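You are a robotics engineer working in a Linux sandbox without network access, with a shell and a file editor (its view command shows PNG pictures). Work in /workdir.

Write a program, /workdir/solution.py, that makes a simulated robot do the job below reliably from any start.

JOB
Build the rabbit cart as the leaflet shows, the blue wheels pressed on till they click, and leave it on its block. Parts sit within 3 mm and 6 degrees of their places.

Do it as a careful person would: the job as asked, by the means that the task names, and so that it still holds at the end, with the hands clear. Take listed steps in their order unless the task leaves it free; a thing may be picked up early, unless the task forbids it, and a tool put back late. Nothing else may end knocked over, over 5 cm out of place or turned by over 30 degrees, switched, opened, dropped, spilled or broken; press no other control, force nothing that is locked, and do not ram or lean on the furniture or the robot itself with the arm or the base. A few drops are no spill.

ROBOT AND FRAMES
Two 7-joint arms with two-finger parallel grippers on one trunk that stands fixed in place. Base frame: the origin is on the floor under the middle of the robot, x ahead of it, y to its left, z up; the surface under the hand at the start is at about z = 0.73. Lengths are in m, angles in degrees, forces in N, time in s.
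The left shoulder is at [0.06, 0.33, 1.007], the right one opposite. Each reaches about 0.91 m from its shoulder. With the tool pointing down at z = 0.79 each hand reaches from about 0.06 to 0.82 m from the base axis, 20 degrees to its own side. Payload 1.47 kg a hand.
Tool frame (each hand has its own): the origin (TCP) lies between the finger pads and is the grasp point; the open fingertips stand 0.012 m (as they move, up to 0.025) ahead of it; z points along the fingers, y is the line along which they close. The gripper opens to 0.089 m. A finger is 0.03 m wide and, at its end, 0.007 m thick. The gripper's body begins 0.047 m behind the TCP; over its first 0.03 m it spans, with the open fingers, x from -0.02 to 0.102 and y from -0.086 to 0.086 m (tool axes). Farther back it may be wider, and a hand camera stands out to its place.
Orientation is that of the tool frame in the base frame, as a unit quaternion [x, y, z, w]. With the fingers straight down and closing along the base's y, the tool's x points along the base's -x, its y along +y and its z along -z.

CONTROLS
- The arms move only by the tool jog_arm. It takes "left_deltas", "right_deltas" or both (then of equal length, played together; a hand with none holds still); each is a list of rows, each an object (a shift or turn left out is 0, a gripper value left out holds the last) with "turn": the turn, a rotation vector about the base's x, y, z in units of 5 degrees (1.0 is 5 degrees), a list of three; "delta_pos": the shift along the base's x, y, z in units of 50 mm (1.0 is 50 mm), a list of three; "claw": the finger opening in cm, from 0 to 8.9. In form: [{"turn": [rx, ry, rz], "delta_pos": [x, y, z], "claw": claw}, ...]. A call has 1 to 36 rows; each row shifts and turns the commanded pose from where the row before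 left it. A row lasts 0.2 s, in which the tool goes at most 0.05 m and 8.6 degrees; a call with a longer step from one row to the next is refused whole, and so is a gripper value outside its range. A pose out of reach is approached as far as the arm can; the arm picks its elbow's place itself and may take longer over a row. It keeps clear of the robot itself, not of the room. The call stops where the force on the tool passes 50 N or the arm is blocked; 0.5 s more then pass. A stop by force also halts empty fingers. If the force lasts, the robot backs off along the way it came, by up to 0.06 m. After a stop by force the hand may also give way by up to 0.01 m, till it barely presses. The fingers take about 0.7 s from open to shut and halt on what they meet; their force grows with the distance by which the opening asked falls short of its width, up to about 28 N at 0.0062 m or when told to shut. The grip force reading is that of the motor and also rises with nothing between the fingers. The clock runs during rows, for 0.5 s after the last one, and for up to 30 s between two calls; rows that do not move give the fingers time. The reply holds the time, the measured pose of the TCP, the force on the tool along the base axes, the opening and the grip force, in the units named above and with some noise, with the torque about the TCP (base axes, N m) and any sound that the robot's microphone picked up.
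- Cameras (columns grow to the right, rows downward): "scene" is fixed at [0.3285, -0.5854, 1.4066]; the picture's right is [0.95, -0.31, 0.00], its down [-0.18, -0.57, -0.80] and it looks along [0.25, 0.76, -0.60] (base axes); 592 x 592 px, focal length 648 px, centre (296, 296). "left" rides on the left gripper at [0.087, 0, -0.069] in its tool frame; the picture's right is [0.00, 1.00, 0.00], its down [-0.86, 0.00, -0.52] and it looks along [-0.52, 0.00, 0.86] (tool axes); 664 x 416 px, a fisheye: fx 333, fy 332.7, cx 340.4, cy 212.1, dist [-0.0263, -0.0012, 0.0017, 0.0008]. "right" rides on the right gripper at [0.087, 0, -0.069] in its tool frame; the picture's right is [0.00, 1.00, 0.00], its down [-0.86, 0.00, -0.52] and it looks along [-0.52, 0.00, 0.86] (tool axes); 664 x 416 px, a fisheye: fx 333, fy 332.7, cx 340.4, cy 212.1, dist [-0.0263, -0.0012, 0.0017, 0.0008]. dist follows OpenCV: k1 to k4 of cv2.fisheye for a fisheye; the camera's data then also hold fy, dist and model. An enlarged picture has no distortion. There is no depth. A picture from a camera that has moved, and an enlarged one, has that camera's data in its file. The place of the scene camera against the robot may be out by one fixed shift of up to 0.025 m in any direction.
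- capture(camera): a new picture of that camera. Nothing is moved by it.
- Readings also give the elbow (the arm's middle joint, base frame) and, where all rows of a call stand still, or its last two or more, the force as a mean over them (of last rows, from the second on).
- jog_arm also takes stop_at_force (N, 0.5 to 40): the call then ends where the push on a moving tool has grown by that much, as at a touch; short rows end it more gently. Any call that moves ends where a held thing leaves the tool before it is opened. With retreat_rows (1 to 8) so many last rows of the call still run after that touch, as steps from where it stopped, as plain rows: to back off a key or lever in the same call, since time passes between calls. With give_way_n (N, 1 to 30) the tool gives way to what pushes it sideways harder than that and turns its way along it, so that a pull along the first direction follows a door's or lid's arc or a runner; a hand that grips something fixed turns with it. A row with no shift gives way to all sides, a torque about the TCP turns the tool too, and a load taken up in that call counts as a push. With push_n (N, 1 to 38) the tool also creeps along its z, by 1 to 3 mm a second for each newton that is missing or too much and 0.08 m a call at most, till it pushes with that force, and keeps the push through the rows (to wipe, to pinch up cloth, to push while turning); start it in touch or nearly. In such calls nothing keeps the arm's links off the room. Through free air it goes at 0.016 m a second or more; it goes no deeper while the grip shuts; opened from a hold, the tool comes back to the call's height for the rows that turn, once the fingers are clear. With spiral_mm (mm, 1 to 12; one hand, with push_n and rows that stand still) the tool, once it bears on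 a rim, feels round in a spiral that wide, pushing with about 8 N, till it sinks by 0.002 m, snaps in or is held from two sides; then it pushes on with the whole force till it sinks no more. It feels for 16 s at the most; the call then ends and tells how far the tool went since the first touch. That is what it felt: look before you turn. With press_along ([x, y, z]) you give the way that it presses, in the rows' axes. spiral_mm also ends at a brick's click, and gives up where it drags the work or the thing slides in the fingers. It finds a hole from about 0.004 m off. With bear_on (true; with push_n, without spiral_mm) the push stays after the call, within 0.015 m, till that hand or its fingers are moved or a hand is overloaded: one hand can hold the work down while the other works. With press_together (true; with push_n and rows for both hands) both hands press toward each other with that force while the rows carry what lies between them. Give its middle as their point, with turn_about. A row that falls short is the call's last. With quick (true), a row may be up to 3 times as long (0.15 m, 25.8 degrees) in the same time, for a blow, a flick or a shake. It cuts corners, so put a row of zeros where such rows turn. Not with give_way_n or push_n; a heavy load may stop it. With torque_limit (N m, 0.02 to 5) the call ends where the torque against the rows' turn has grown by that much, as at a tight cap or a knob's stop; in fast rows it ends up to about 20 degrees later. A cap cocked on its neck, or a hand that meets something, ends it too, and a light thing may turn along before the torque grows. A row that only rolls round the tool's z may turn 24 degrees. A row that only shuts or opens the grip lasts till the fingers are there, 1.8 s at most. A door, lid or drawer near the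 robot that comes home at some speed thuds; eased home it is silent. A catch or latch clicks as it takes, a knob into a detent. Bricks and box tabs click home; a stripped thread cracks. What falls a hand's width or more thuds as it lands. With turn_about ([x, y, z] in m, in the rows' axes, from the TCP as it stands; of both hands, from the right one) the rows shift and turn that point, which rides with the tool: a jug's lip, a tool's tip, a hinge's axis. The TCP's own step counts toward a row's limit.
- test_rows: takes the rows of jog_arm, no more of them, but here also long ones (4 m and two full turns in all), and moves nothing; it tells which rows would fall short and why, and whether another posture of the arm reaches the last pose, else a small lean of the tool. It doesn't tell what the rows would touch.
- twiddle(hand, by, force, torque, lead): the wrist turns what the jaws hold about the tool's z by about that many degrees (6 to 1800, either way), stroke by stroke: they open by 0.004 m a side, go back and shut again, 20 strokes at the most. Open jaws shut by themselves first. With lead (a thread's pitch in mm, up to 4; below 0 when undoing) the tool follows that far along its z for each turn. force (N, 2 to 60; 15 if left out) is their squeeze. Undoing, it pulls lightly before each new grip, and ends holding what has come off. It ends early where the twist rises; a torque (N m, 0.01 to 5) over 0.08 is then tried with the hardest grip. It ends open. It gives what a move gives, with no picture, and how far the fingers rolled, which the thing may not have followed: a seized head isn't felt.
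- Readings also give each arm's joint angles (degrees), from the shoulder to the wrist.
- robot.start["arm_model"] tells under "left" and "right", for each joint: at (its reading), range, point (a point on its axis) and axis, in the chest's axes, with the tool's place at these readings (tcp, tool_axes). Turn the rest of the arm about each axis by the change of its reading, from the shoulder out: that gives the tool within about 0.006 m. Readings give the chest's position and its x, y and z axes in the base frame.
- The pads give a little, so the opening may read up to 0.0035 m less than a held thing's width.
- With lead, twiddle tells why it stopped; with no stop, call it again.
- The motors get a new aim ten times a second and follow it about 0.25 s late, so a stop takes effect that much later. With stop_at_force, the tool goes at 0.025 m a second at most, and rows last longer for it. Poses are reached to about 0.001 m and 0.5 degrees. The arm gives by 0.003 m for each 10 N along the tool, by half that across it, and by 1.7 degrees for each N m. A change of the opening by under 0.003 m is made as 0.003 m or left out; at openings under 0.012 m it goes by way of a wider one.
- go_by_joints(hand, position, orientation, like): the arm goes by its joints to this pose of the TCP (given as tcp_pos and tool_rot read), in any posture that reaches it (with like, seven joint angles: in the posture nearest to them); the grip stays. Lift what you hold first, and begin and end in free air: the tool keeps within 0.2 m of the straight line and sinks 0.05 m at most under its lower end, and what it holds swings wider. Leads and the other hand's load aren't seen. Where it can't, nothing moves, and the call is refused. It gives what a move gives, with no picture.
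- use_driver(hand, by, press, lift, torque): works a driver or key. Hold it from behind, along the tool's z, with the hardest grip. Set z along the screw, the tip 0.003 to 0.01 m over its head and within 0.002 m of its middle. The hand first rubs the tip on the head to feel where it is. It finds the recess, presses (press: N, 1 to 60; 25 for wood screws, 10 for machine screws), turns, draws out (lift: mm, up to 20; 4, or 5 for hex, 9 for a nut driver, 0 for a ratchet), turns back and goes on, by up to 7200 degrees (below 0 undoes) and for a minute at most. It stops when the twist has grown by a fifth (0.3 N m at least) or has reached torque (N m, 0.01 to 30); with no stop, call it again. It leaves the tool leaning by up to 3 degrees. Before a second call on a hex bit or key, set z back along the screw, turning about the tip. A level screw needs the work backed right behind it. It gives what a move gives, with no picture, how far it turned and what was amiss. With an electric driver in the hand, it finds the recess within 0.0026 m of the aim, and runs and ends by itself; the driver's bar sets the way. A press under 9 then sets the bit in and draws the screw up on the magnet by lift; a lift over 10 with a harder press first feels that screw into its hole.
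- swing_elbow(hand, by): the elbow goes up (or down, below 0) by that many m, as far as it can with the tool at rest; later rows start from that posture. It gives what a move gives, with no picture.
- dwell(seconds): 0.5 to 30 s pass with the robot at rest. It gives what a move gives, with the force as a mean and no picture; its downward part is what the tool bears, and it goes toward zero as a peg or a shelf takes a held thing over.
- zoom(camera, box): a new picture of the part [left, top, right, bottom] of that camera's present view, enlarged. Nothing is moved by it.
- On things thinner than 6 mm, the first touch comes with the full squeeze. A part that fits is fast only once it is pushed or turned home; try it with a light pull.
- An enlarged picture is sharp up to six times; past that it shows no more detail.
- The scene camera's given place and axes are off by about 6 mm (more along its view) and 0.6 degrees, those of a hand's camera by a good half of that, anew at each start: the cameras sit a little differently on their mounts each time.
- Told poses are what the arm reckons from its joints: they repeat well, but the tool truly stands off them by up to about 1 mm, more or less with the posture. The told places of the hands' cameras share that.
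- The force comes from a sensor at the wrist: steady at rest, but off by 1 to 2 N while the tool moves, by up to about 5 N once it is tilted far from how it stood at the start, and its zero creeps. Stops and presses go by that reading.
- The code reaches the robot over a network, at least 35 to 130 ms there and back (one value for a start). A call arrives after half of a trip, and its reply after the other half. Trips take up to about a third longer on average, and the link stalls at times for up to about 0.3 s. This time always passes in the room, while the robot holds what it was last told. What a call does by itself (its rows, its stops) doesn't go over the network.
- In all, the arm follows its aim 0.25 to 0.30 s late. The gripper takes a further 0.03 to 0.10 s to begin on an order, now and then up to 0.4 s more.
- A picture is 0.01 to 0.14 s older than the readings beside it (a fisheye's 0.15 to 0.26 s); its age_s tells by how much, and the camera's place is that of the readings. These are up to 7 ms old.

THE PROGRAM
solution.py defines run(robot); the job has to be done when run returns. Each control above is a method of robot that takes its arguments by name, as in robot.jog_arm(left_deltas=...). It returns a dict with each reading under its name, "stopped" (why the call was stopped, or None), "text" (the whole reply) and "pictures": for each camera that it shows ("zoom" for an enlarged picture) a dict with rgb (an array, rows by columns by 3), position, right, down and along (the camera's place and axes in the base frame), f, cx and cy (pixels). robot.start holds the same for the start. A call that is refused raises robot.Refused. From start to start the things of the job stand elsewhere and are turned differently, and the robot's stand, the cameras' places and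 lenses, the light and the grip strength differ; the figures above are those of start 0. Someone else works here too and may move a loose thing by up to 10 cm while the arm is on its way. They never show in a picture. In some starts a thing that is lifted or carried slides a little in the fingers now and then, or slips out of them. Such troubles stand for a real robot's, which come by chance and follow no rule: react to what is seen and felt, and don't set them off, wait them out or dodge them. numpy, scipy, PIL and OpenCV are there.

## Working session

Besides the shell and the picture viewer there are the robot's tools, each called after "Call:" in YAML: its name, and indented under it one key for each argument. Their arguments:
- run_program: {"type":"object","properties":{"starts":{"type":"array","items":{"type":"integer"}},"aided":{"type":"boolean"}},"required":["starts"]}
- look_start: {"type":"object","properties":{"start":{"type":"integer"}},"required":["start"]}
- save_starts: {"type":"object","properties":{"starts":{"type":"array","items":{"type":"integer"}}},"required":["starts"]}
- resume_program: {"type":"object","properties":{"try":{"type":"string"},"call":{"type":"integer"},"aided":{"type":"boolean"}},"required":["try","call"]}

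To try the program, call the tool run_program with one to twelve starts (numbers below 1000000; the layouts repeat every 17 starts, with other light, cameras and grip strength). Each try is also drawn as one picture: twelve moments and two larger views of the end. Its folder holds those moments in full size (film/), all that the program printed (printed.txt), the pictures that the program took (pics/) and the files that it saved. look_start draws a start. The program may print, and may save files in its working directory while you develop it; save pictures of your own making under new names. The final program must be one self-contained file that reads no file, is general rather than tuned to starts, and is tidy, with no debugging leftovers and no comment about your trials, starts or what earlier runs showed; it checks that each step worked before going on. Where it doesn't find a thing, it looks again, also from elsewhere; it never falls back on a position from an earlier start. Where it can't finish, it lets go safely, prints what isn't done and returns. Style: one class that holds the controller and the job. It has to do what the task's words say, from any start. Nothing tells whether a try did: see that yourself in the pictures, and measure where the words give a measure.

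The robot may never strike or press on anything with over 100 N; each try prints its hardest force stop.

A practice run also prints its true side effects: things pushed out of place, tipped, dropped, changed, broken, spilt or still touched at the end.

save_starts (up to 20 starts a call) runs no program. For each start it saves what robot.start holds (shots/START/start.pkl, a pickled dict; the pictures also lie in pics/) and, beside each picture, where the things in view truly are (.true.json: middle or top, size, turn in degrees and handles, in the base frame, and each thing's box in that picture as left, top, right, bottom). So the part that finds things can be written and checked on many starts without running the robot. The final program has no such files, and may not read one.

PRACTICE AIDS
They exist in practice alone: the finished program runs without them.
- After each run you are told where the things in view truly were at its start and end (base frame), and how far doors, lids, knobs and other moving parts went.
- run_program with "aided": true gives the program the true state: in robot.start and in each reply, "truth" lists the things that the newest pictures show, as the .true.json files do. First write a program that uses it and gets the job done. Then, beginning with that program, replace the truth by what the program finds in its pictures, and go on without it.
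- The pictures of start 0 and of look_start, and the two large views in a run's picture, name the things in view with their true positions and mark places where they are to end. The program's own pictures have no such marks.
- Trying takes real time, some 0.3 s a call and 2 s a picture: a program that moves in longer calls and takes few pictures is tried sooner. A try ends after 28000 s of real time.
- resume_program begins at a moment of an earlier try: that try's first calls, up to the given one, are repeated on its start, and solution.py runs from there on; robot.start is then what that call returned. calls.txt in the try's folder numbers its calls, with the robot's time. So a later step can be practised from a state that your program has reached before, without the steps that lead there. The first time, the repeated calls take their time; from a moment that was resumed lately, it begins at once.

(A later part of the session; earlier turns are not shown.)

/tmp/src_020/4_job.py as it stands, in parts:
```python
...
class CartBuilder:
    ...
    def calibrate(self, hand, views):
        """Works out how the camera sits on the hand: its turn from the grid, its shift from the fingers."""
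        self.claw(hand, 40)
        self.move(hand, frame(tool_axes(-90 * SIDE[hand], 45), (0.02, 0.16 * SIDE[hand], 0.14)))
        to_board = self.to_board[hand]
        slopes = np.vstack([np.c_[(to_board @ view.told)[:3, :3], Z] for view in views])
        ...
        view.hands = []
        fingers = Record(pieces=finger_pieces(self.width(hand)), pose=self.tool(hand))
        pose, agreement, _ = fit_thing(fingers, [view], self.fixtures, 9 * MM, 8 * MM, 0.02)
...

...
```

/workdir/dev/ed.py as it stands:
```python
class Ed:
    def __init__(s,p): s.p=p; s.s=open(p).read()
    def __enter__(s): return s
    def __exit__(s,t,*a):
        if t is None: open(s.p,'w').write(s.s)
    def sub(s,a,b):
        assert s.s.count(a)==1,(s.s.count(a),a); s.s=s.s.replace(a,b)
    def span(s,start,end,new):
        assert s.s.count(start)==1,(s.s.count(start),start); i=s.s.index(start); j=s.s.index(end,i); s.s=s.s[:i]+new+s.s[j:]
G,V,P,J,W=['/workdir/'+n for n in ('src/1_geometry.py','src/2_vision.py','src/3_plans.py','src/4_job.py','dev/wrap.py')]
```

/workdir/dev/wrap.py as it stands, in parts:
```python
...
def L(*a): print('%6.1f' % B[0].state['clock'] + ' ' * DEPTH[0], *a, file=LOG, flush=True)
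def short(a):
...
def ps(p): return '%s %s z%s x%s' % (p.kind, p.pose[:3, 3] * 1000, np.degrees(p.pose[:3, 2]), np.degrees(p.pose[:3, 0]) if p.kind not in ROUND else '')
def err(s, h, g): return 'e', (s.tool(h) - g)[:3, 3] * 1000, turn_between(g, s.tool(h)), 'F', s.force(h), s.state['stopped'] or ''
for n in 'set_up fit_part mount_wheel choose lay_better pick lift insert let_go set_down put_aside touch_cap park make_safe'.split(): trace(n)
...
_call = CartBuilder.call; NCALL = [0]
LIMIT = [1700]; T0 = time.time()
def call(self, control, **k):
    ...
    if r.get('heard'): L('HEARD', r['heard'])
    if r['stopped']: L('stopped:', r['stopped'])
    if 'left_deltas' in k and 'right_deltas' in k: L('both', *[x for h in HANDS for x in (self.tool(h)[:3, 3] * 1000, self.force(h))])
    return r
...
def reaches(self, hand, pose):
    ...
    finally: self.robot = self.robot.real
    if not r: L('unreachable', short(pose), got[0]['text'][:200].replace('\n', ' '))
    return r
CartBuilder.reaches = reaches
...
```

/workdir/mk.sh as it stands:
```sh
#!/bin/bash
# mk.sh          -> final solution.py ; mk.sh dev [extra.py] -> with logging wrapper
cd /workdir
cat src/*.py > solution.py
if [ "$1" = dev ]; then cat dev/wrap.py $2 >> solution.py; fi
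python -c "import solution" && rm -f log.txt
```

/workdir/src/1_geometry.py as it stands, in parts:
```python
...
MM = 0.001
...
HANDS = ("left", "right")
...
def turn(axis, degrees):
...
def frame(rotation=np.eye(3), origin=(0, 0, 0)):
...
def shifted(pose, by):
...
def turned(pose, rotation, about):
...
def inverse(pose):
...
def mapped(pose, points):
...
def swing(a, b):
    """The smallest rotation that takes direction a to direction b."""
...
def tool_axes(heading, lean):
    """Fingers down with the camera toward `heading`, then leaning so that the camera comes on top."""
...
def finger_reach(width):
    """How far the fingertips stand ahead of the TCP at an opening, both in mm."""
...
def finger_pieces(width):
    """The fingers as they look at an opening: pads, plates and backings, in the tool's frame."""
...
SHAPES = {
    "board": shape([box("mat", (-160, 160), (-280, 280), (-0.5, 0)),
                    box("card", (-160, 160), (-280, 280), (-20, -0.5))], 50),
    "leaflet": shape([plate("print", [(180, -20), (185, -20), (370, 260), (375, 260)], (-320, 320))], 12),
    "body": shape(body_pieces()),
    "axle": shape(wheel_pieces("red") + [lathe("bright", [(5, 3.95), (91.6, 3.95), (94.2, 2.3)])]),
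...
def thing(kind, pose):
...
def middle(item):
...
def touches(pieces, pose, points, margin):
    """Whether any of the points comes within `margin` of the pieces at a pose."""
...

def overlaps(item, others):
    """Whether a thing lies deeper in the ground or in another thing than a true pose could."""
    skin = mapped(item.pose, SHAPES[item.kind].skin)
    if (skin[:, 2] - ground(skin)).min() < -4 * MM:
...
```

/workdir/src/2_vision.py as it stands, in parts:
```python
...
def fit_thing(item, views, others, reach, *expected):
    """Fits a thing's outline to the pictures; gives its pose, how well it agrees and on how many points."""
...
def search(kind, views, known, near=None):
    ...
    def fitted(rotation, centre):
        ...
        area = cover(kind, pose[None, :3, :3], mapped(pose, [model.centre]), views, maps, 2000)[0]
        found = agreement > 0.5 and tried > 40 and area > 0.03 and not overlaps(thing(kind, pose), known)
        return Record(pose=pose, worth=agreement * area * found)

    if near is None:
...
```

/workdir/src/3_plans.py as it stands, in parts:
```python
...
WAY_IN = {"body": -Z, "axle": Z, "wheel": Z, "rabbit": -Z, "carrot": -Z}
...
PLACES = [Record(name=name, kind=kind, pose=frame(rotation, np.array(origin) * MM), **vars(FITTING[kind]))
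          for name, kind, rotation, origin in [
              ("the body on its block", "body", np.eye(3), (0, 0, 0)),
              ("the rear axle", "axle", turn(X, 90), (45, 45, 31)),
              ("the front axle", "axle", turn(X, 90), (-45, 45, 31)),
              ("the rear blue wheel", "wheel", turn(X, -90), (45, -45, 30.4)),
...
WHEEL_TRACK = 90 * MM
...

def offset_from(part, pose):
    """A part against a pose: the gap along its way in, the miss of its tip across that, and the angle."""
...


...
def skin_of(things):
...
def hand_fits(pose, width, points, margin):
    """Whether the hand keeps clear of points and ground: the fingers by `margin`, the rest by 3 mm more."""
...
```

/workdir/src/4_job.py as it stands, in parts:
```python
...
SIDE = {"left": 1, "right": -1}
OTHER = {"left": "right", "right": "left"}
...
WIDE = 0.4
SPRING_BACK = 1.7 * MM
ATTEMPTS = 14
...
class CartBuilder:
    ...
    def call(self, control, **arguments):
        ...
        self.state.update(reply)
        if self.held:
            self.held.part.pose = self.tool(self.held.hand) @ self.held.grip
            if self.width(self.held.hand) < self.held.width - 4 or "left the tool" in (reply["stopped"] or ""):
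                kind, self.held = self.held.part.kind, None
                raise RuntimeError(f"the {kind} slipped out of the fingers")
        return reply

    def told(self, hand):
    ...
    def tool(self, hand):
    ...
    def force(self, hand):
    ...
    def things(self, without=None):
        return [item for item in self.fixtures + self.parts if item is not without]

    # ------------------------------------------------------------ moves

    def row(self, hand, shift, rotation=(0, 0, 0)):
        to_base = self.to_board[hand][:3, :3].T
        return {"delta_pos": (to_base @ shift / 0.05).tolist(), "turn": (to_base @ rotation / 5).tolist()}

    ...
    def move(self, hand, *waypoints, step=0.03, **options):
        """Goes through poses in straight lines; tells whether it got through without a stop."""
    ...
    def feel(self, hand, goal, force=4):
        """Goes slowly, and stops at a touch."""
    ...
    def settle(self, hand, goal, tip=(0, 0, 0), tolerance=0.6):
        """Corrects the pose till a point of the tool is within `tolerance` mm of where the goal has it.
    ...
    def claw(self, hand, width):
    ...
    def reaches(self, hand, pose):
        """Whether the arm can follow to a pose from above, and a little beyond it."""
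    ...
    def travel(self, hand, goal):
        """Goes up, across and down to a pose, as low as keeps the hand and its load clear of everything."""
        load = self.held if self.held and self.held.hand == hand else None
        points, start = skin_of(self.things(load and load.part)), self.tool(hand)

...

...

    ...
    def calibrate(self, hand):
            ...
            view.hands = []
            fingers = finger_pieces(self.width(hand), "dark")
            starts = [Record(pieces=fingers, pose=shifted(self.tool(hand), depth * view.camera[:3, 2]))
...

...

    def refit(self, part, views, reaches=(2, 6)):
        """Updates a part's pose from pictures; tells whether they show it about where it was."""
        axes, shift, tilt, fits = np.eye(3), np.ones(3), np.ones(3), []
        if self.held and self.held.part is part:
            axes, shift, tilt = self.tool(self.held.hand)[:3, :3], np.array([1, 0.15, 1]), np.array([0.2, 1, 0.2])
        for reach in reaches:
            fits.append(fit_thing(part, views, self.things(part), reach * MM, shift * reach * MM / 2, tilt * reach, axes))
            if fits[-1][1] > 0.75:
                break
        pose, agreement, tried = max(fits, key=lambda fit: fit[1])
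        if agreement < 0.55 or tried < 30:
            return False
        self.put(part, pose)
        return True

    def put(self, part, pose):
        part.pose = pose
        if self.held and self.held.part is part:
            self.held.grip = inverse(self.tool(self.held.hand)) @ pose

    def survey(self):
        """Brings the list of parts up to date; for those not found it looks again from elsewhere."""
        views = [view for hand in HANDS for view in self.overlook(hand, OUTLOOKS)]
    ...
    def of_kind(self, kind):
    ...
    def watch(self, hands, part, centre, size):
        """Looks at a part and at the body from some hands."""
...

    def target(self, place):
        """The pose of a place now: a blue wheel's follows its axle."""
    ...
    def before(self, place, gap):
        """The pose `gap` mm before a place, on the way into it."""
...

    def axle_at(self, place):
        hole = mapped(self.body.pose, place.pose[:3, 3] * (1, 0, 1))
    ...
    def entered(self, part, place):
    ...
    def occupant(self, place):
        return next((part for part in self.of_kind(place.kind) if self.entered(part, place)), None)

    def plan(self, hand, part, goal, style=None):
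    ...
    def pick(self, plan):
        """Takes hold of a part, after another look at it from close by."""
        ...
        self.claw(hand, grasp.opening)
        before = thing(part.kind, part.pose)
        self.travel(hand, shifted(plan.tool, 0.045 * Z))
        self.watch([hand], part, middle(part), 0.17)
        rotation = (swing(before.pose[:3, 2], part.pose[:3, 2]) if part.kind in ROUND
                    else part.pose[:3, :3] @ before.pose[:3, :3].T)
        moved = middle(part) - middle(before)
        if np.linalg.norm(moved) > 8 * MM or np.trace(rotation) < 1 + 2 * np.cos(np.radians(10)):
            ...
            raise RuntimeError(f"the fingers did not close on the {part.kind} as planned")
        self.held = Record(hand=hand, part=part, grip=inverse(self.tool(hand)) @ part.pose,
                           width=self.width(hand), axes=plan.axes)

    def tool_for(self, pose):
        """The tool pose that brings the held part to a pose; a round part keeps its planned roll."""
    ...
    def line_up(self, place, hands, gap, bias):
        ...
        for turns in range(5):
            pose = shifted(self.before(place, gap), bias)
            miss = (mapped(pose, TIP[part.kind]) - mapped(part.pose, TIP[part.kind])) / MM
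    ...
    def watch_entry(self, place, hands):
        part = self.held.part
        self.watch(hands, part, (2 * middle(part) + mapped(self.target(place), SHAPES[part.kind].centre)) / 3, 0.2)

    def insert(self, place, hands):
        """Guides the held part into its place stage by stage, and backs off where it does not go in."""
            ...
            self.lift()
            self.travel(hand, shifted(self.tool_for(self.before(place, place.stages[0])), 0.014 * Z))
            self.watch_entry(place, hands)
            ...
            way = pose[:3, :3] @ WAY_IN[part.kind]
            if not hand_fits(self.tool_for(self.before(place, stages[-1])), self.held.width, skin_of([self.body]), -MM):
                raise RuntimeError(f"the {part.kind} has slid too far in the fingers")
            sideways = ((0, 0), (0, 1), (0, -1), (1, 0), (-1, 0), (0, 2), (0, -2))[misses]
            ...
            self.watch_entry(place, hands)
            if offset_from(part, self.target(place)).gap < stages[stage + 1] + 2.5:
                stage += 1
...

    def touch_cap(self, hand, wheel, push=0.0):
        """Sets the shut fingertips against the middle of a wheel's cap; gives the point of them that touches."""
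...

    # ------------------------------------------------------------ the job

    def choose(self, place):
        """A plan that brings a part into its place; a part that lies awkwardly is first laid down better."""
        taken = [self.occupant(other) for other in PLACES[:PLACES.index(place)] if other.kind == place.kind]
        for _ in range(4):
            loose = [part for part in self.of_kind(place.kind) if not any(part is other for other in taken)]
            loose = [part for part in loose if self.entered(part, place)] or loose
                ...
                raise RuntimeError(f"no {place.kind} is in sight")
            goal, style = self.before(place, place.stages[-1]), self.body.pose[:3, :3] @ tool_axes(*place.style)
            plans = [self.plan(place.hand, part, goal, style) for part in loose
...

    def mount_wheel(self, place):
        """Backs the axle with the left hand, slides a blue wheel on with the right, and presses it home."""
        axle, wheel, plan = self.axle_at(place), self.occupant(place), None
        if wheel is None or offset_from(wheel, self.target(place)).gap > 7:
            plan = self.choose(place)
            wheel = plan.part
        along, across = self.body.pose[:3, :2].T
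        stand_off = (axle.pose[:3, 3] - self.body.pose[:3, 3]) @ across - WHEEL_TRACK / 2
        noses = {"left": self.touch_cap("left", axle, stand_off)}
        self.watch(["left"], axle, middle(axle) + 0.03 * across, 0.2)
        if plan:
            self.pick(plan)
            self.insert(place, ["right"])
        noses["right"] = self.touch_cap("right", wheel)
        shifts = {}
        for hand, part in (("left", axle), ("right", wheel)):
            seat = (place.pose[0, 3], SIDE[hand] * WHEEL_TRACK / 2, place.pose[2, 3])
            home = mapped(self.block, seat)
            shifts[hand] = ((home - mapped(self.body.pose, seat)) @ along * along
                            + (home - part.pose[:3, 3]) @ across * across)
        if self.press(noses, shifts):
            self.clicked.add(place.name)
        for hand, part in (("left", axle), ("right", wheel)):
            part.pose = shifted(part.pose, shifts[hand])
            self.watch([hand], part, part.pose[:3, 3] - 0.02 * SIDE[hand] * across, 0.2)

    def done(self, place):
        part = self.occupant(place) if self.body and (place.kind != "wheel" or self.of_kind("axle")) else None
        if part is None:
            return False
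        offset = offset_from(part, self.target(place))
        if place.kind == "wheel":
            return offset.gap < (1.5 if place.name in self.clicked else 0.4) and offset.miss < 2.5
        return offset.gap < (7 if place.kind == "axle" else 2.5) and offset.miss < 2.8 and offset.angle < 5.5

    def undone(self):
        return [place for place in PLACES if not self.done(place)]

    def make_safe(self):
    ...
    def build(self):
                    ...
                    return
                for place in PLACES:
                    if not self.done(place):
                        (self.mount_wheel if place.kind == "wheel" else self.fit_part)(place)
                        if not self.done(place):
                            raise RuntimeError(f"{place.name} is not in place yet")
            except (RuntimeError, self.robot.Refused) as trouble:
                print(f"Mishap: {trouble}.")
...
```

```bash
cd /workdir && cat > /tmp/e2.py <<'E'
exec(open('/workdir/dev/ed.py').read())
with Ed(G) as e:
    e.s=e.s[:e.s.index('\n\ndef overlaps(')]
with Ed(V) as e:
    e.sub('''        found = agreement > 0.5 and tried > 40 and area > 0.03 and not overlaps(thing(kind, pose), known)
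        return Record(pose=pose, worth=agreement * area * found)
''','''        return Record(pose=pose, worth=agreement * area * (agreement > 0.5 and tried > 40 and area > 0.03))
''')
with Ed(J) as e:
    e.sub('finger_pieces(self.width(hand), "dark")','finger_pieces(self.width(hand))')
    e.sub('''        if self.held:
            self.held.part.pose = self.tool(self.held.hand) @ self.held.grip
            if self.width(self.held.hand) < self.held.width - 4 or "left the tool" in (reply["stopped"] or ""):
                kind, self.held = self.held.part.kind, None
                raise RuntimeError(f"the {kind} slipped out of the fingers")
        return reply
''','''        self.carry()
        if self.held and (self.width(self.held.hand) < self.held.width - 4
                          or "left the tool" in (reply["stopped"] or "")):
            kind, self.held = self.held.part.kind, None
            raise RuntimeError(f"the {kind} slipped out of the fingers")
        return reply

    def carry(self):
        """Keeps the held part, and whatever is fitted into it, with the hand."""
        if self.held:
            self.held.part.pose = self.tool(self.held.hand) @ self.held.grip
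            for part, seat in self.held.riders:
                part.pose = self.held.part.pose @ seat
''')
    e.sub('''        return [item for item in self.fixtures + self.parts if item is not without]
''','''        return [item for item in self.fixtures + self.parts if item is not without]

    def obstacles(self, part=None):
        """Points on all things but a part and what rides in it."""
        riders = [rider for rider, _ in self.held.riders] if self.held else []
        return skin_of([item for item in self.things(part) if not any(item is rider for rider in riders)])
''')
    e.sub('points, start = skin_of(self.things(load and load.part)), self.tool(hand)','points, start = self.obstacles(load and load.part), self.tool(hand)')
    e.sub('''        if self.held:
            self.held.part.pose = self.tool(self.held.hand) @ self.held.grip
        return view
''','''        self.carry()
        return view
''')
    e.span('    def refit(','    def put(','''    def refit(self, part, views, reaches=(2, 6)):
        """Updates a part's pose from pictures; tells whether they show it about where it was."""
        held = self.held and self.held.part is part
        axes = self.tool(self.held.hand)[:3, :3] if held else np.eye(3)
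        shift, tilt = np.array([(1, 0.15, 1), (0.2, 1, 0.2)] if held else np.ones((2, 3)))
        fits = []
        for reach in reaches:
            fits.append(fit_thing(part, views, self.things(part), reach * MM, shift * reach * MM / 2, tilt * reach, axes))
            if fits[-1][1] > 0.75:
                break
        pose, agreement, tried = max(fits, key=lambda fit: fit[1])
        if agreement < 0.55 or tried < 30:
            return bool(held) and fits[0][2] < 30
        self.put(part, pose)
        return True

''')
    e.sub('''            self.held.grip = inverse(self.tool(self.held.hand)) @ pose

''','''            self.held.grip = inverse(self.tool(self.held.hand)) @ pose
            self.carry()

''')
    e.span('    def target(self, place):','    def axle_at(','''    def seat(self, place):
        """Where the leaflet has a place, as the body stands now."""
        return self.block if place.kind == "body" else self.body.pose @ place.pose

    def target(self, place):
        """Where a part is to go: to its seat, though a blue wheel goes as far as its axle takes it."""
        pose = self.seat(place)
        if place.kind == "wheel":
            way = pose[:3, 2]
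            pose = shifted(pose, way * ((self.axle_at(place).pose[:3, 3] - pose[:3, 3]) @ way - WHEEL_TRACK))
        return pose

''')
    e.sub('''        self.held = Record(hand=hand, part=part, grip=inverse(self.tool(hand)) @ part.pose,
                           width=self.width(hand), axes=plan.axes)
''','''        riders = [self.occupant(place) for place in PLACES[1:] if part is self.body]
        self.held = Record(hand=hand, part=part, grip=inverse(self.tool(hand)) @ part.pose, width=self.width(hand),
                           axes=plan.axes, riders=[(rider, inverse(part.pose) @ rider.pose) for rider in riders if rider])
''')
    e.sub('''        return next((part for part in self.of_kind(place.kind) if self.entered(part, place)), None)
''','''        if place.kind == "wheel" and not self.of_kind("axle"):
            return None
        return next((part for part in self.of_kind(place.kind) if self.entered(part, place)), None)
''')
    e.sub('''        part = self.occupant(place) if self.body and (place.kind != "wheel" or self.of_kind("axle")) else None
''','''        part = self.body and self.occupant(place)
''')
    e.sub('shifted(self.before(place, gap), bias)','shifted(before(self.target(place), place, gap), bias)')
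    e.sub('self.tool_for(self.before(place, place.stages[0]))','self.tool_for(before(self.target(place), place, place.stages[0]))')
    e.sub('''            if not hand_fits(self.tool_for(self.before(place, stages[-1])), self.held.width, skin_of([self.body]), -MM):
''','''            last = self.tool_for(before(pose, place, stages[-1] + place.slack))
            if not hand_fits(last, self.held.width, self.obstacles(part), -0.5 * MM):
''')
    e.sub('gap < stages[stage + 1] + 2.5:','gap < stages[stage + 1] + place.slack:')
    e.sub('goal, style = self.before(place, place.stages[-1]), self.body.pose[:3, :3] @ tool_axes(*place.style)',
          'goal = before(self.seat(place), place, place.stages[-1])\n            style = self.block[:3, :3] @ tool_axes(*place.style)')
    e.sub('''        self.watch(hands, part, (2 * middle(part) + mapped(self.target(place), SHAPES[part.kind].centre)) / 3, 0.2)
''','''        if part.kind == "wheel":
            self.watch_axle(place)
        self.watch(hands, part, (2 * middle(part) + mapped(self.target(place), SHAPES[part.kind].centre)) / 3, 0.2)

    def watch_axle(self, place):
        axle = self.axle_at(place)
        self.watch(["left"], axle, mapped(axle.pose, 0.015 * Z), 0.2)
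''')
    e.span('    def touch_cap(','    # ------------------------------------------------------------ the job','''    def touch_cap(self, hand, place, wheel):
        """Sets the shut fingertips against a wheel's cap; gives the point of them that touches.

        An axle is pushed on till its wheel has the right distance from the body.
        """
        way, lean = self.body.pose[:3, 1] * -SIDE[hand], 45
        nose = np.array([15.2, 0, finger_reach(0) + 0.2]) * MM
        self.claw(hand, 0)

        def pose(gap, pitch):
            axes = self.body.pose[:3, :3] @ turn(Y, -pitch) @ tool_axes(-90 * SIDE[hand], lean)
            hub = self.seat(place)[:3, 3]
            return frame(axes, hub + ((wheel.pose[:3, 3] - hub) @ way - 6 * MM - gap) * way - axes @ nose)

        pitch = next((pitch for pitch in (0, 10, 20, 30) if self.reaches(hand, pose(0, pitch))), 30)
        self.travel(hand, pose(0.02, pitch))
        self.watch([hand], wheel, wheel.pose[:3, 3] + 0.02 * way, 0.2)
        if wheel.kind == "wheel" and not self.on_axle(wheel, place):
            raise RuntimeError("the wheel has come off its axle")
        spare = (self.body.pose[:3, 3] - wheel.pose[:3, 3]) @ way - WHEEL_TRACK / 2
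        self.move(hand, pose(5 * MM, pitch), step=0.01)
        self.settle(hand, pose(5 * MM, pitch), nose)
        self.feel(hand, pose(-spare * (wheel.kind == "axle"), pitch), 3)
        return nose

    def on_axle(self, wheel, place):
        offset = offset_from(wheel, self.target(place))
        return offset.gap < 7.5 and offset.miss < 3 and offset.angle < 25

    def press(self, nose, shifts):
        """Squeezes an axle and its blue wheel between both hands' fingertips; tells whether it clicked.

        The arms bend under the load, so each step also steers the fingertips, which are to end `shifts` away.
        The push stops growing when a hand is pushed aside or anything but the other hand bears it.
        """
        way = {hand: self.body.pose[:3, 1] * -SIDE[hand] for hand in HANDS}
        goal = {hand: mapped(self.tool(hand), nose) + shifts[hand] + SPRING_BACK * self.to_board[hand][:3, 0]
                for hand in HANDS}
        zero = {hand: self.force(hand) for hand in HANDS}

        def error(hand):
            return goal[hand] - mapped(self.tool(hand), nose)

        def load(hand):
            return zero[hand] - self.force(hand)

        def step(push):
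            rows = {}
            for hand in HANDS:
                advance = (np.clip(0.6 * (push - load(hand) @ way[hand]), -4, 2.5) * MM
                           + 0.35 * (error(OTHER[hand]) - error(hand)) @ way[hand])
                rows[f"{hand}_deltas"] = [self.row(hand, 0.7 * error(hand) + advance * way[hand]), {}, {}]
            return self.call("jog_arm", **rows)

        def amiss():
            return (np.linalg.norm(sum(map(load, HANDS))) > 5
                    or max(np.linalg.norm(np.cross(load(hand), way[hand])) for hand in HANDS) > 4.5
                    or sum(error(hand) @ way[hand] for hand in HANDS) < -6 * MM)

        for push in range(2, 34, 2):
            reply = step(push)
            clicked = "snap" in reply.get("heard", "")
            if clicked or reply["stopped"] or amiss():
                break
        for push in [*range(int(min(load(hand) @ way[hand] for hand in HANDS)) - 2, 3, -3), 3, 3, 3, 2]:
            step(push)
        self.call("jog_arm", **{f"{hand}_deltas": [self.row(hand, -4 * MM * way[hand])] * 4 + [{}] for hand in HANDS})
        return clicked

''')
    e.span('    def mount_wheel(','    def done(','''    def mount_wheel(self, place):
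        """Backs the axle with the left hand, slides a blue wheel on with the right, and presses it home."""
        axle, wheel, plan = self.axle_at(place), self.occupant(place), None
        if wheel is None or not self.on_axle(wheel, place):
            plan = self.choose(place)
            wheel = plan.part
        self.touch_cap("left", place, axle)
        self.watch_axle(place)
        if plan:
            self.pick(plan)
            self.insert(place, ["right"])
            wheel.pose = turned(wheel.pose, turn(self.body.pose[:3, 0], DROOP), wheel.pose[:3, 3])
        nose = self.touch_cap("right", place, wheel)
        along, across = self.body.pose[:3, :2].T
        shifts, ends = {}, {}
        for hand, part in (("left", axle), ("right", wheel)):
            seat = frame(turn(X, 90 * SIDE[hand]), place.pose[:3, 3] * (1, -SIDE[hand], 1))
            ends[hand] = self.block @ seat
            shifts[hand] = ((ends[hand] - self.body.pose @ seat)[:3, 3] @ along * along
                            + (ends[hand] - part.pose)[:3, 3] @ across * across)
        if self.press(nose, shifts):
            self.clicked.add(place.name)
        for hand, part in (("left", axle), ("right", wheel)):
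            part.pose = ends[hand]
            self.watch([hand], part, part.pose[:3, 3] - 0.02 * SIDE[hand] * across, 0.2)

''')
    e.sub('SPRING_BACK = 1.7 * MM','SPRING_BACK = 1.0 * MM\nDROOP = 5')
with Ed(P) as e:
    e.sub('''def offset_from(''','''def before(pose, place, gap):
    """The pose that lies `gap` mm before another on the way into a place."""
    return shifted(pose, -gap * MM * pose[:3, :3] @ WAY_IN[place.kind])


def offset_from(''')
with Ed(J) as e:
    e.sub('''        before = thing(part.kind, part.pose)
''','''        planned = thing(part.kind, part.pose)
''')
    e.s=e.s.replace('swing(before.pose','swing(planned.pose').replace('@ before.pose','@ planned.pose').replace('middle(before)','middle(planned)')
E
python /tmp/e2.py && grep -n "before" src/4_job.py; for r in 022_start1 022_start3 022_start6 022_start10 021_start2 021_start8; do grep -A9 "=survey" runs/$r/log.txt | tail -9 | grep -E "body|axle|wheel" | cut -c1-90; grep "=watch_entry" runs/$r/log.txt | grep -o "body \[[^]]*\]" | uniq | tr '\n' ' ' | cut -c1-700; echo; done
```

```text
232:        """Works out how the camera sits on the hand from a picture that shows the fingers before the grid."""
494:        """Moves and looks in turns till the held part stands in line, `gap` mm before its place."""
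497:            pose = shifted(before(self.target(place), place, gap), bias)
526:            self.travel(hand, shifted(self.tool_for(before(self.target(place), place, place.stages[0])), 0.014 * Z))
533:            last = self.tool_for(before(pose, place, stages[-1] + place.slack))
633:            goal = before(self.seat(place), place, place.stages[-1])
        body [47.1  0.7 -0.3] z[-0.   0.  57.3] x[57.3 -0.1  0. ] 
        axle [91.5 46.4 30.4] z[ -0.2 -57.3   0.3] x 
        axle [ 2.3 46.4 30. ] z[ -0.1 -57.3   0.3] x 
        wheel [ 91.8 -43.9  30.3] z[-0.6 57.3  0.4] x 
        wheel [  2.4 -43.7  30.4] z[-0.3 57.3  0.4] x 
body [45.2  0.1  0.3] body [45.3  0.2  0.4] body [45.3  0.2  0.5] body [45.4  0.2  0.5] body [44.9  0.   0. ] body [44.8  0.1  0.1] body [44.9  0.   0.4] body [45.   0.   0.5] body [45.3 -0.   0.6] body [45.9 -0.2 -0. ] body [46.1 -0.1  0. ] body [45.9 -0.4  0.1] body [45.8 -0.4  0.2] body [45.7 -0.5  0.2] body [45.9  0.2  0.3] body [45.8 -0.4  0.2] body [45.9  0.1  0.1] body [45.8  0.3 -0.1] body [45.9  0.3 -0.3] body [46.   0.3 -0.2] body [46.   0.2 -0.3] body [45.9  0.3 -0.3] body [45.9  0.3 -0.2] body [46.1  0.4 -0.3] body [46.1  0.4 -0.2] body [46.1  0.3 -0.2] body [46.1  0.4 -0.2] body [46.4  0.4 -0.5] body [47.2  0.7 -0.2] body [46.9  0.7 -0.1] body [47.   0.6 -0.1] body [47.   0.7 -0

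        body [45.9  0.4 -0.2] z[-0.   0.1 57.3] x[57.3 -0.4  0.1] 
        axle [91.1 45.6 30.3] z[ -0.8 -57.3   0.1] x 
        axle [ 1.3 46.4 30.1] z[ -0.3 -57.3   0.1] x 
        wheel [ 90.6 -44.7  30.5] z[-0.1 57.3  0.1] x 
        wheel [  1.  -43.7  30.3] z[ 0.2 57.3  0.2] x 
body [45.2  0.2 -0. ] body [45.3  0.1 -0. ] body [45.3  0.2  0.2] body [45.2  0.2 -0.1] body [45.3 -0.2  0.1] body [45.3 -0.2  0.2] body [45.3 -0.2  0.3] body [45.4  0.   0.5] body [45.3 -0.2  0. ] body [45.2 -0.2  0.1] body [45.  -0.5  0.1] body [45.2 -0.4 -0. ] body [45.1 -0.6  0.1] body [45.2 -0.4  0.2] body [45.   0.2  0.5] body [45.1 -0.1  0.6] body [44.6  0.2  0.2] body [45.4  0.6 -0.1] body [45.5  0.5 -0.2] body [45.6  0.4 -0.2] body [45.7  0.6 -0. ] body [45.6  0.7 -0. ] body [45.6  0.6 -0.1] body [45.6  0.7 -0. ] body [45.5  0.6  0.1] body [45.7  0.7  0. ] body [45.7  0.6  0.1] 

        body [45.1  0.2 -0.2] z[-0.   0.  57.3] x[57.3  0.1  0. ] 
        axle [90.4 45.8 30. ] z[ -0.9 -57.3   0.1] x 
        axle [ 0.3 45.8 30. ] z[  0.3 -57.3   0.1] x 
        wheel [ 89.6 -44.2  30.2] z[ 0.2 57.3  0.5] x 
        wheel [  0.7 -44.3  30.3] z[-0.5 57.3  0.5] x 
body [45.4  0.1 -0.1] body [45.4  0.  -0.4] body [45.1  0.1 -0.3] body [45.2  0.2  0. ] body [44.4 -0.1  0.7] body [45.1  0.   0. ] body [45.   0.   0.2] body [45.  -0.1  0.4] body [45.9 -0.2 -0. ] body [45.9 -0.3 -0. ] body [46.1 -0.2  0. ] body [45.5 -0.3  0.3] body [45.7 -0.4  0.2] body [46.  -0.3  0. ] body [45.7 -0.4  0.1] body [45.8 -0.4  0.1] body [45.8 -0.2 -0. ] body [45.3  0.2  0.2] body [45.3  0.4  0.1] body [45.6  0.2  0.4] body [45.4  0.6  0.2] body [45.8  0.5 -0.2] body [45.9  0.3 -0.2] body [45.9  0.3 -0.3] body [45.9  0.4 -0.2] body [45.8  0.  -0.2] body [46.   0.  -0.2] body [45.9  0.1 -0.2] body [45.2  0.1 -0.2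] body [45.1  0.2 -0.3] body [45.1  0.4 -0.2] body [44.9  0.6 -0

        body [46.6 -0.2 -0.3] z[ 0.   0.1 57.3] x[57.3 -0.4  0. ] 
        axle [92.2 44.2 30.3] z[ -1.  -57.3   0.5] x 
        axle [ 1.5 46.3 30.1] z[ -0.3 -57.3   0.2] x 
        wheel [  1.1 -43.8  30.3] z[ 0.2 57.3  0.5] x 
        wheel [ 91.3 -46.   30.3] z[ 0.3 57.3  0.3] x 
body [45.2  0.2  0.1] body [45.2  0.1  0.2] body [45.3  0.3  0.3] body [44.9  0.1  0. ] body [44.8  0.1  0.1] body [44.9  0.   0.2] body [44.9  0.1  0.5] body [44.9  0.2  0.7] body [44.8 -0.2  0.3] body [45.1 -0.3  0. ] body [45.1 -0.2  0. ] body [45.1 -0.5  0.2] body [45.  -0.5  0.1] body [46.  -0.4  0.3] body [46.  -0.1  0.2] body [46.  -0.2  0.3] body [46.  -0.5  0.3] body [46.2  0.6  0.2] body [45.9  0.2  0.2] body [46.2  0.1  0.2] body [46.7  0.3 -0.2] body [46.6  0.3 -0.1] body [46.8  0.  -0.2] body [46.7  0.1 -0.2] body [46.6  0.2 -0.2] body [46.5  0.3 -0.2] body [46.3  0.3 -0.2] body [46.1  0.4  0. ] body [46.3  0.5 -0.1] body [46.2  0.7 -0.1] body [46.2  0.5 -0.1] body [46.2  0.4 -0

        body [43.2  0.2 -0.2] z[-0.   0.  57.3] x[57.3  0.8  0. ] 
        axle [87.2 45.9 30.2] z[  0.8 -57.3   0.3] x 
        axle [-2.4 45.7 30.1] z[  1.1 -57.3   0.1] x 
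        wheel [ 89.2 -44.2  30.3] z[-1.8 57.3  0.1] x 
        wheel [ -0.5 -44.4  30.3] z[-1.2 57.3  0.3] x 
body [45.3  0.1 -0.1] body [45.1  0.1 -0.1] body [44.4 -0.2  0.2] body [44.1  0.3  0.3] body [43.2  0.2  0.4] body [43.  -0.1  0.2] body [43.2 -0.2  0.2] body [43.2 -0.2  0.4] body [43.2 -0.2  0.5] body [43.3 -0.3 -0. ] body [43.4 -0.1  0.1] body [42.4 -0.3  0.7] body [43.  -0.3  0.1] body [43.1 -0.3  0.2] body [44.4 -0.3  0.9] body [44.1 -0.5  0.7] body [44.  -0.6  0.6] body [43.1  0.   0. ] body [43.2  0.2 -0.1] body [43.3  0.1 -0.2] body [43.1  0.4  0. ] body [43.1  0.3 -0.1] body [43.2  0.5 -0.2] body [43.2  0.3 -0.1] body [43.1  0.4 -0. ] body [43.1  0.4  0. ] body [43.2  0.4  0. ] 

        axle [90.  46.  30.5] z[ -0.4 -57.3   0.4] x 
        axle [-0.6 46.5 30.1] z[ -0.1 -57.3   0.3] x 
        wheel [ 90.  -44.4  30.4] z[-0.2 57.3  0.5] x 
        wheel [ -0.7 -43.6  30.4] z[-0.1 57.3  0.6] x 
        body [44.4  0.6 -0.2] z[-0.  -0.  57.3] x[57.3 -0.2  0. ] 3.7s
body [45.2 -0.1  0.3] body [45.2  0.1  0.2] body [45.3  0.1  0.2] body [43.7 -0.3 -0. ] body [43.  -0.2  0.2] body [43.2 -0.5  0.3] body [43.2 -0.2  0.6] body [42.9 -0.1  0.7] body [42.3 -0.2  0. ] body [42.3 -0.2  0.1] body [42.2 -0.4  0.1] body [42.1 -0.7  0.4] body [42.1 -0.8  0.4] body [42.1 -0.6  0.3] body [43.6  0.1  0.9] body [42.1  0.2  0.1] body [42.1 -0.   0.1] body [42.4  0.2  0.2] body [43.4  0.5 -0.1] body [43.4  0.6 -0.1] body [43.5  0.5 -0.1] body [43.9  0.6 -0.2] body [43.9  0.6 -0.1] body [44.4  0.7 -0.1] body [44.2  0.6 -0.4] body [44.2  0.6 -0.5] body [44.6  0.4 -0.6] body [44.4  0.7 -0.4] body [44.4  0.6 -0.4] body [44.4  0.6 -0.3] 
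```

```bash
cd /workdir && cat > /tmp/e3.py <<'E'
exec(open('/workdir/dev/ed.py').read())
with Ed(J) as e:
    e.sub('SPRING_BACK = 1.0 * MM','SPRING_BACK = 0.7 * MM')
    e.sub('''        for _ in range(4):
            loose =''','''        for _ in range(3):
            loose =''')
    e.span('    def done(','    def undone(','''    def done(self, place):
        part = self.body and self.occupant(place)
        if part is None:
            return False
        offset = offset_from(part, self.target(place))
        if place.kind == "axle":
            return offset.gap < 7
        if place.kind == "wheel":
            return offset.gap < (1.6 if place.name in self.clicked else 0.3)
        return np.hypot(offset.gap, offset.miss) < 2.7 and offset.angle < 5.5

''')
    e.sub('''                for place in PLACES:
                    if not self.done(place):
                        (self.mount_wheel if place.kind == "wheel" else self.fit_part)(place)
                        if not self.done(place):
                            raise RuntimeError(f"{place.name} is not in place yet")
''','''                for _ in PLACES:
                    for place in self.undone()[:1]:
                        (self.mount_wheel if place.kind == "wheel" else self.fit_part)(place)
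                        if not self.done(place):
                            raise RuntimeError(f"{place.name} is not in place yet")
''')
with Ed(W) as e:
    e.sub("if not r: L('unreachable', short(pose), got[0]['text'][:200].replace('\\n', ' '))","if not r: L('unreachable', short(pose))")
    e.sub("s.state['stopped'] or ''","'STOP' if s.state['stopped'] else ''")
    e.sub("L('stopped:', r['stopped'])","L('stopped:', r['stopped'][:90])")
    e.sub("LIMIT = [1700]","LIMIT = [2400]")
E
python /tmp/e3.py; cat dev/off.py | head -70
```

```text
exec(open('/workdir/dev/vt.py').read())
def hl(p):
    l, h = heading_of(p, 0); return '(h%.0f l%.0f,%.0f)' % (h, *np.degrees(l[:2]))
def show(a): return 'None' if a is None else 'plan %s %s cost %.1f' % (a.part.kind, a.grasp.key, a.cost) + ' pad %s tool %s %s -> %s' % (inverse(a.grasp.pose)[:3, 3] * 1000, a.tool[:3, 3] * 1000, hl(a.tool), hl(frame(a.axes)))
def mock(B=(.66,.05)):
    st=pickle.load(open('/workdir/shots/0/start.pkl','rb'))
    b=CartBuilder(Record(start=st)); T,F=layout()
    for t in T:
        if t.kind in('axle','wheel'): t.pose[2,3]=.0255
    b.parts=T; b.fixtures+=F[1:]; b.body=T[0]; b.block=T[0].pose.copy()
    b.to_board={h:frame(origin=-np.array([B[0]-.045,B[1],.75])) for h in HANDS}
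    b.nreach=0
    def reaches(hand,pose): b.nreach+=1; return True
    b.reaches=reaches
    return b
def plan_for(b,place,part):
    pose, style = b.target(place), b.body.pose[:3, :3] @ tool_axes(*place.style)
    goal = shifted(pose, -place.stages[-1] * MM * pose[:3, :3] @ WAY_IN[place.kind])
    t0=time.time(); b.nreach=0; p=b.plan(place.hand,part,goal,style); print(place.name,part.pose[:3,3]*1000,show(p),'%.1fs'%(time.time()-t0),b.nreach,flush=True); return p
if __name__=='__main__':
    b=mock()
    for place in PLACES[1:]:
        loose=[p for p in b.of_kind(place.kind) if not any(b.occupant(q) is p for q in PLACES[:PLACES.index(place)] if q.kind==place.kind)]
        ps=[x for x in (plan_for(b,place,p) for p in loose) if x]
        if not ps: break
        p=min(ps,key=lambda p:p.cost); p.part.pose=b.body.pose@place.pose
```

```bash
cd /workdir && python - <<'E'
exec(open('/workdir/dev/ed.py').read())
with Ed('/workdir/dev/off.py') as e:
    e.span("    pose, style = b.target","    t0=time.time()","    goal, style = before(b.seat(place), place, place.stages[-1]), tool_axes(*place.style)\n")
E
python dev/off.py
```

```text
the rear axle [-105.   249.    25.5] plan axle (51, 1, 310) cost 1.0 pad [ 9.5   0.   17.67] tool [-105.    267.63   32.93] (h-90 l-40,-0) -> (h-90 l-40,-0) 0.3s 3
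the rear axle [-105.   104.    25.5] plan axle (51, 1, 310) cost 1.0 pad [ 9.5   0.   17.67] tool [-105.    122.63   32.93] (h-90 l-40,-0) -> (h-90 l-40,-0) 0.2s 3
the front axle [-105.   104.    25.5] plan axle (51, 1, 310) cost 1.0 pad [ 9.5   0.   17.67] tool [-105.    122.63   32.93] (h-90 l-40,-0) -> (h-90 l-40,-0) 0.1s 3
the rear blue wheel [-105.   -61.    25.5] plan wheel (51, 1, 300) cost 1.8 pad [ 9.5   0.   17.67] tool [-105.    -78.06   36.05] (h90 l30,0) -> (h90 l30,0) 0.2s 4
the rear blue wheel [-105.  -126.    25.5] plan wheel (51, 1, 290) cost 2.5 pad [ 9.5   0.   17.67] tool [-105.   -140.97   38.85] (h90 l20,0) -> (h90 l20,0) 0.2s 4
the front blue wheel [-105.  -126.    25.5] plan wheel (51, 1, 290) cost 2.5 pad [ 9.5   0.   17.67] tool [-105.   -140.97   38.85] (h90 l20,0) -> (h90 l20,0) 0.2s 4
the rabbit [-105. -195.    0.] plan rabbit (5, -1, 200) cost 0.0 pad [-17.73   0.    57.54] tool [-108.02 -195.     60.14] (h0 l0,-20) -> (h0 l0,-20) 0.1s 2
the first carrot [ -15. -240.    0.] plan carrot (18, 1, 200) cost 0.8 pad [-17.05   0.    56.05] tool [ -16.57 -242.73   58.5 ] (h60 l17,-10) -> (h60 l17,-10) 0.1s 3
the first carrot [  60. -240.    0.] plan carrot (18, 1, 200) cost 0.8 pad [-17.05   0.    56.05] tool [  58.43 -242.73   58.5 ] (h60 l17,-10) -> (h60 l17,-10) 0.1s 4
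the second carrot [  60. -240.    0.] plan carrot (18, 1, 210) cost 1.2 pad [-23.     0.    58.81] tool [  55.26 -248.21   62.43] (h60 l26,-15) -> (h60 l26,-15) 0.2s 4
```

```bash
cd /workdir && ./mk.sh dev
```

```text
(no output)
```

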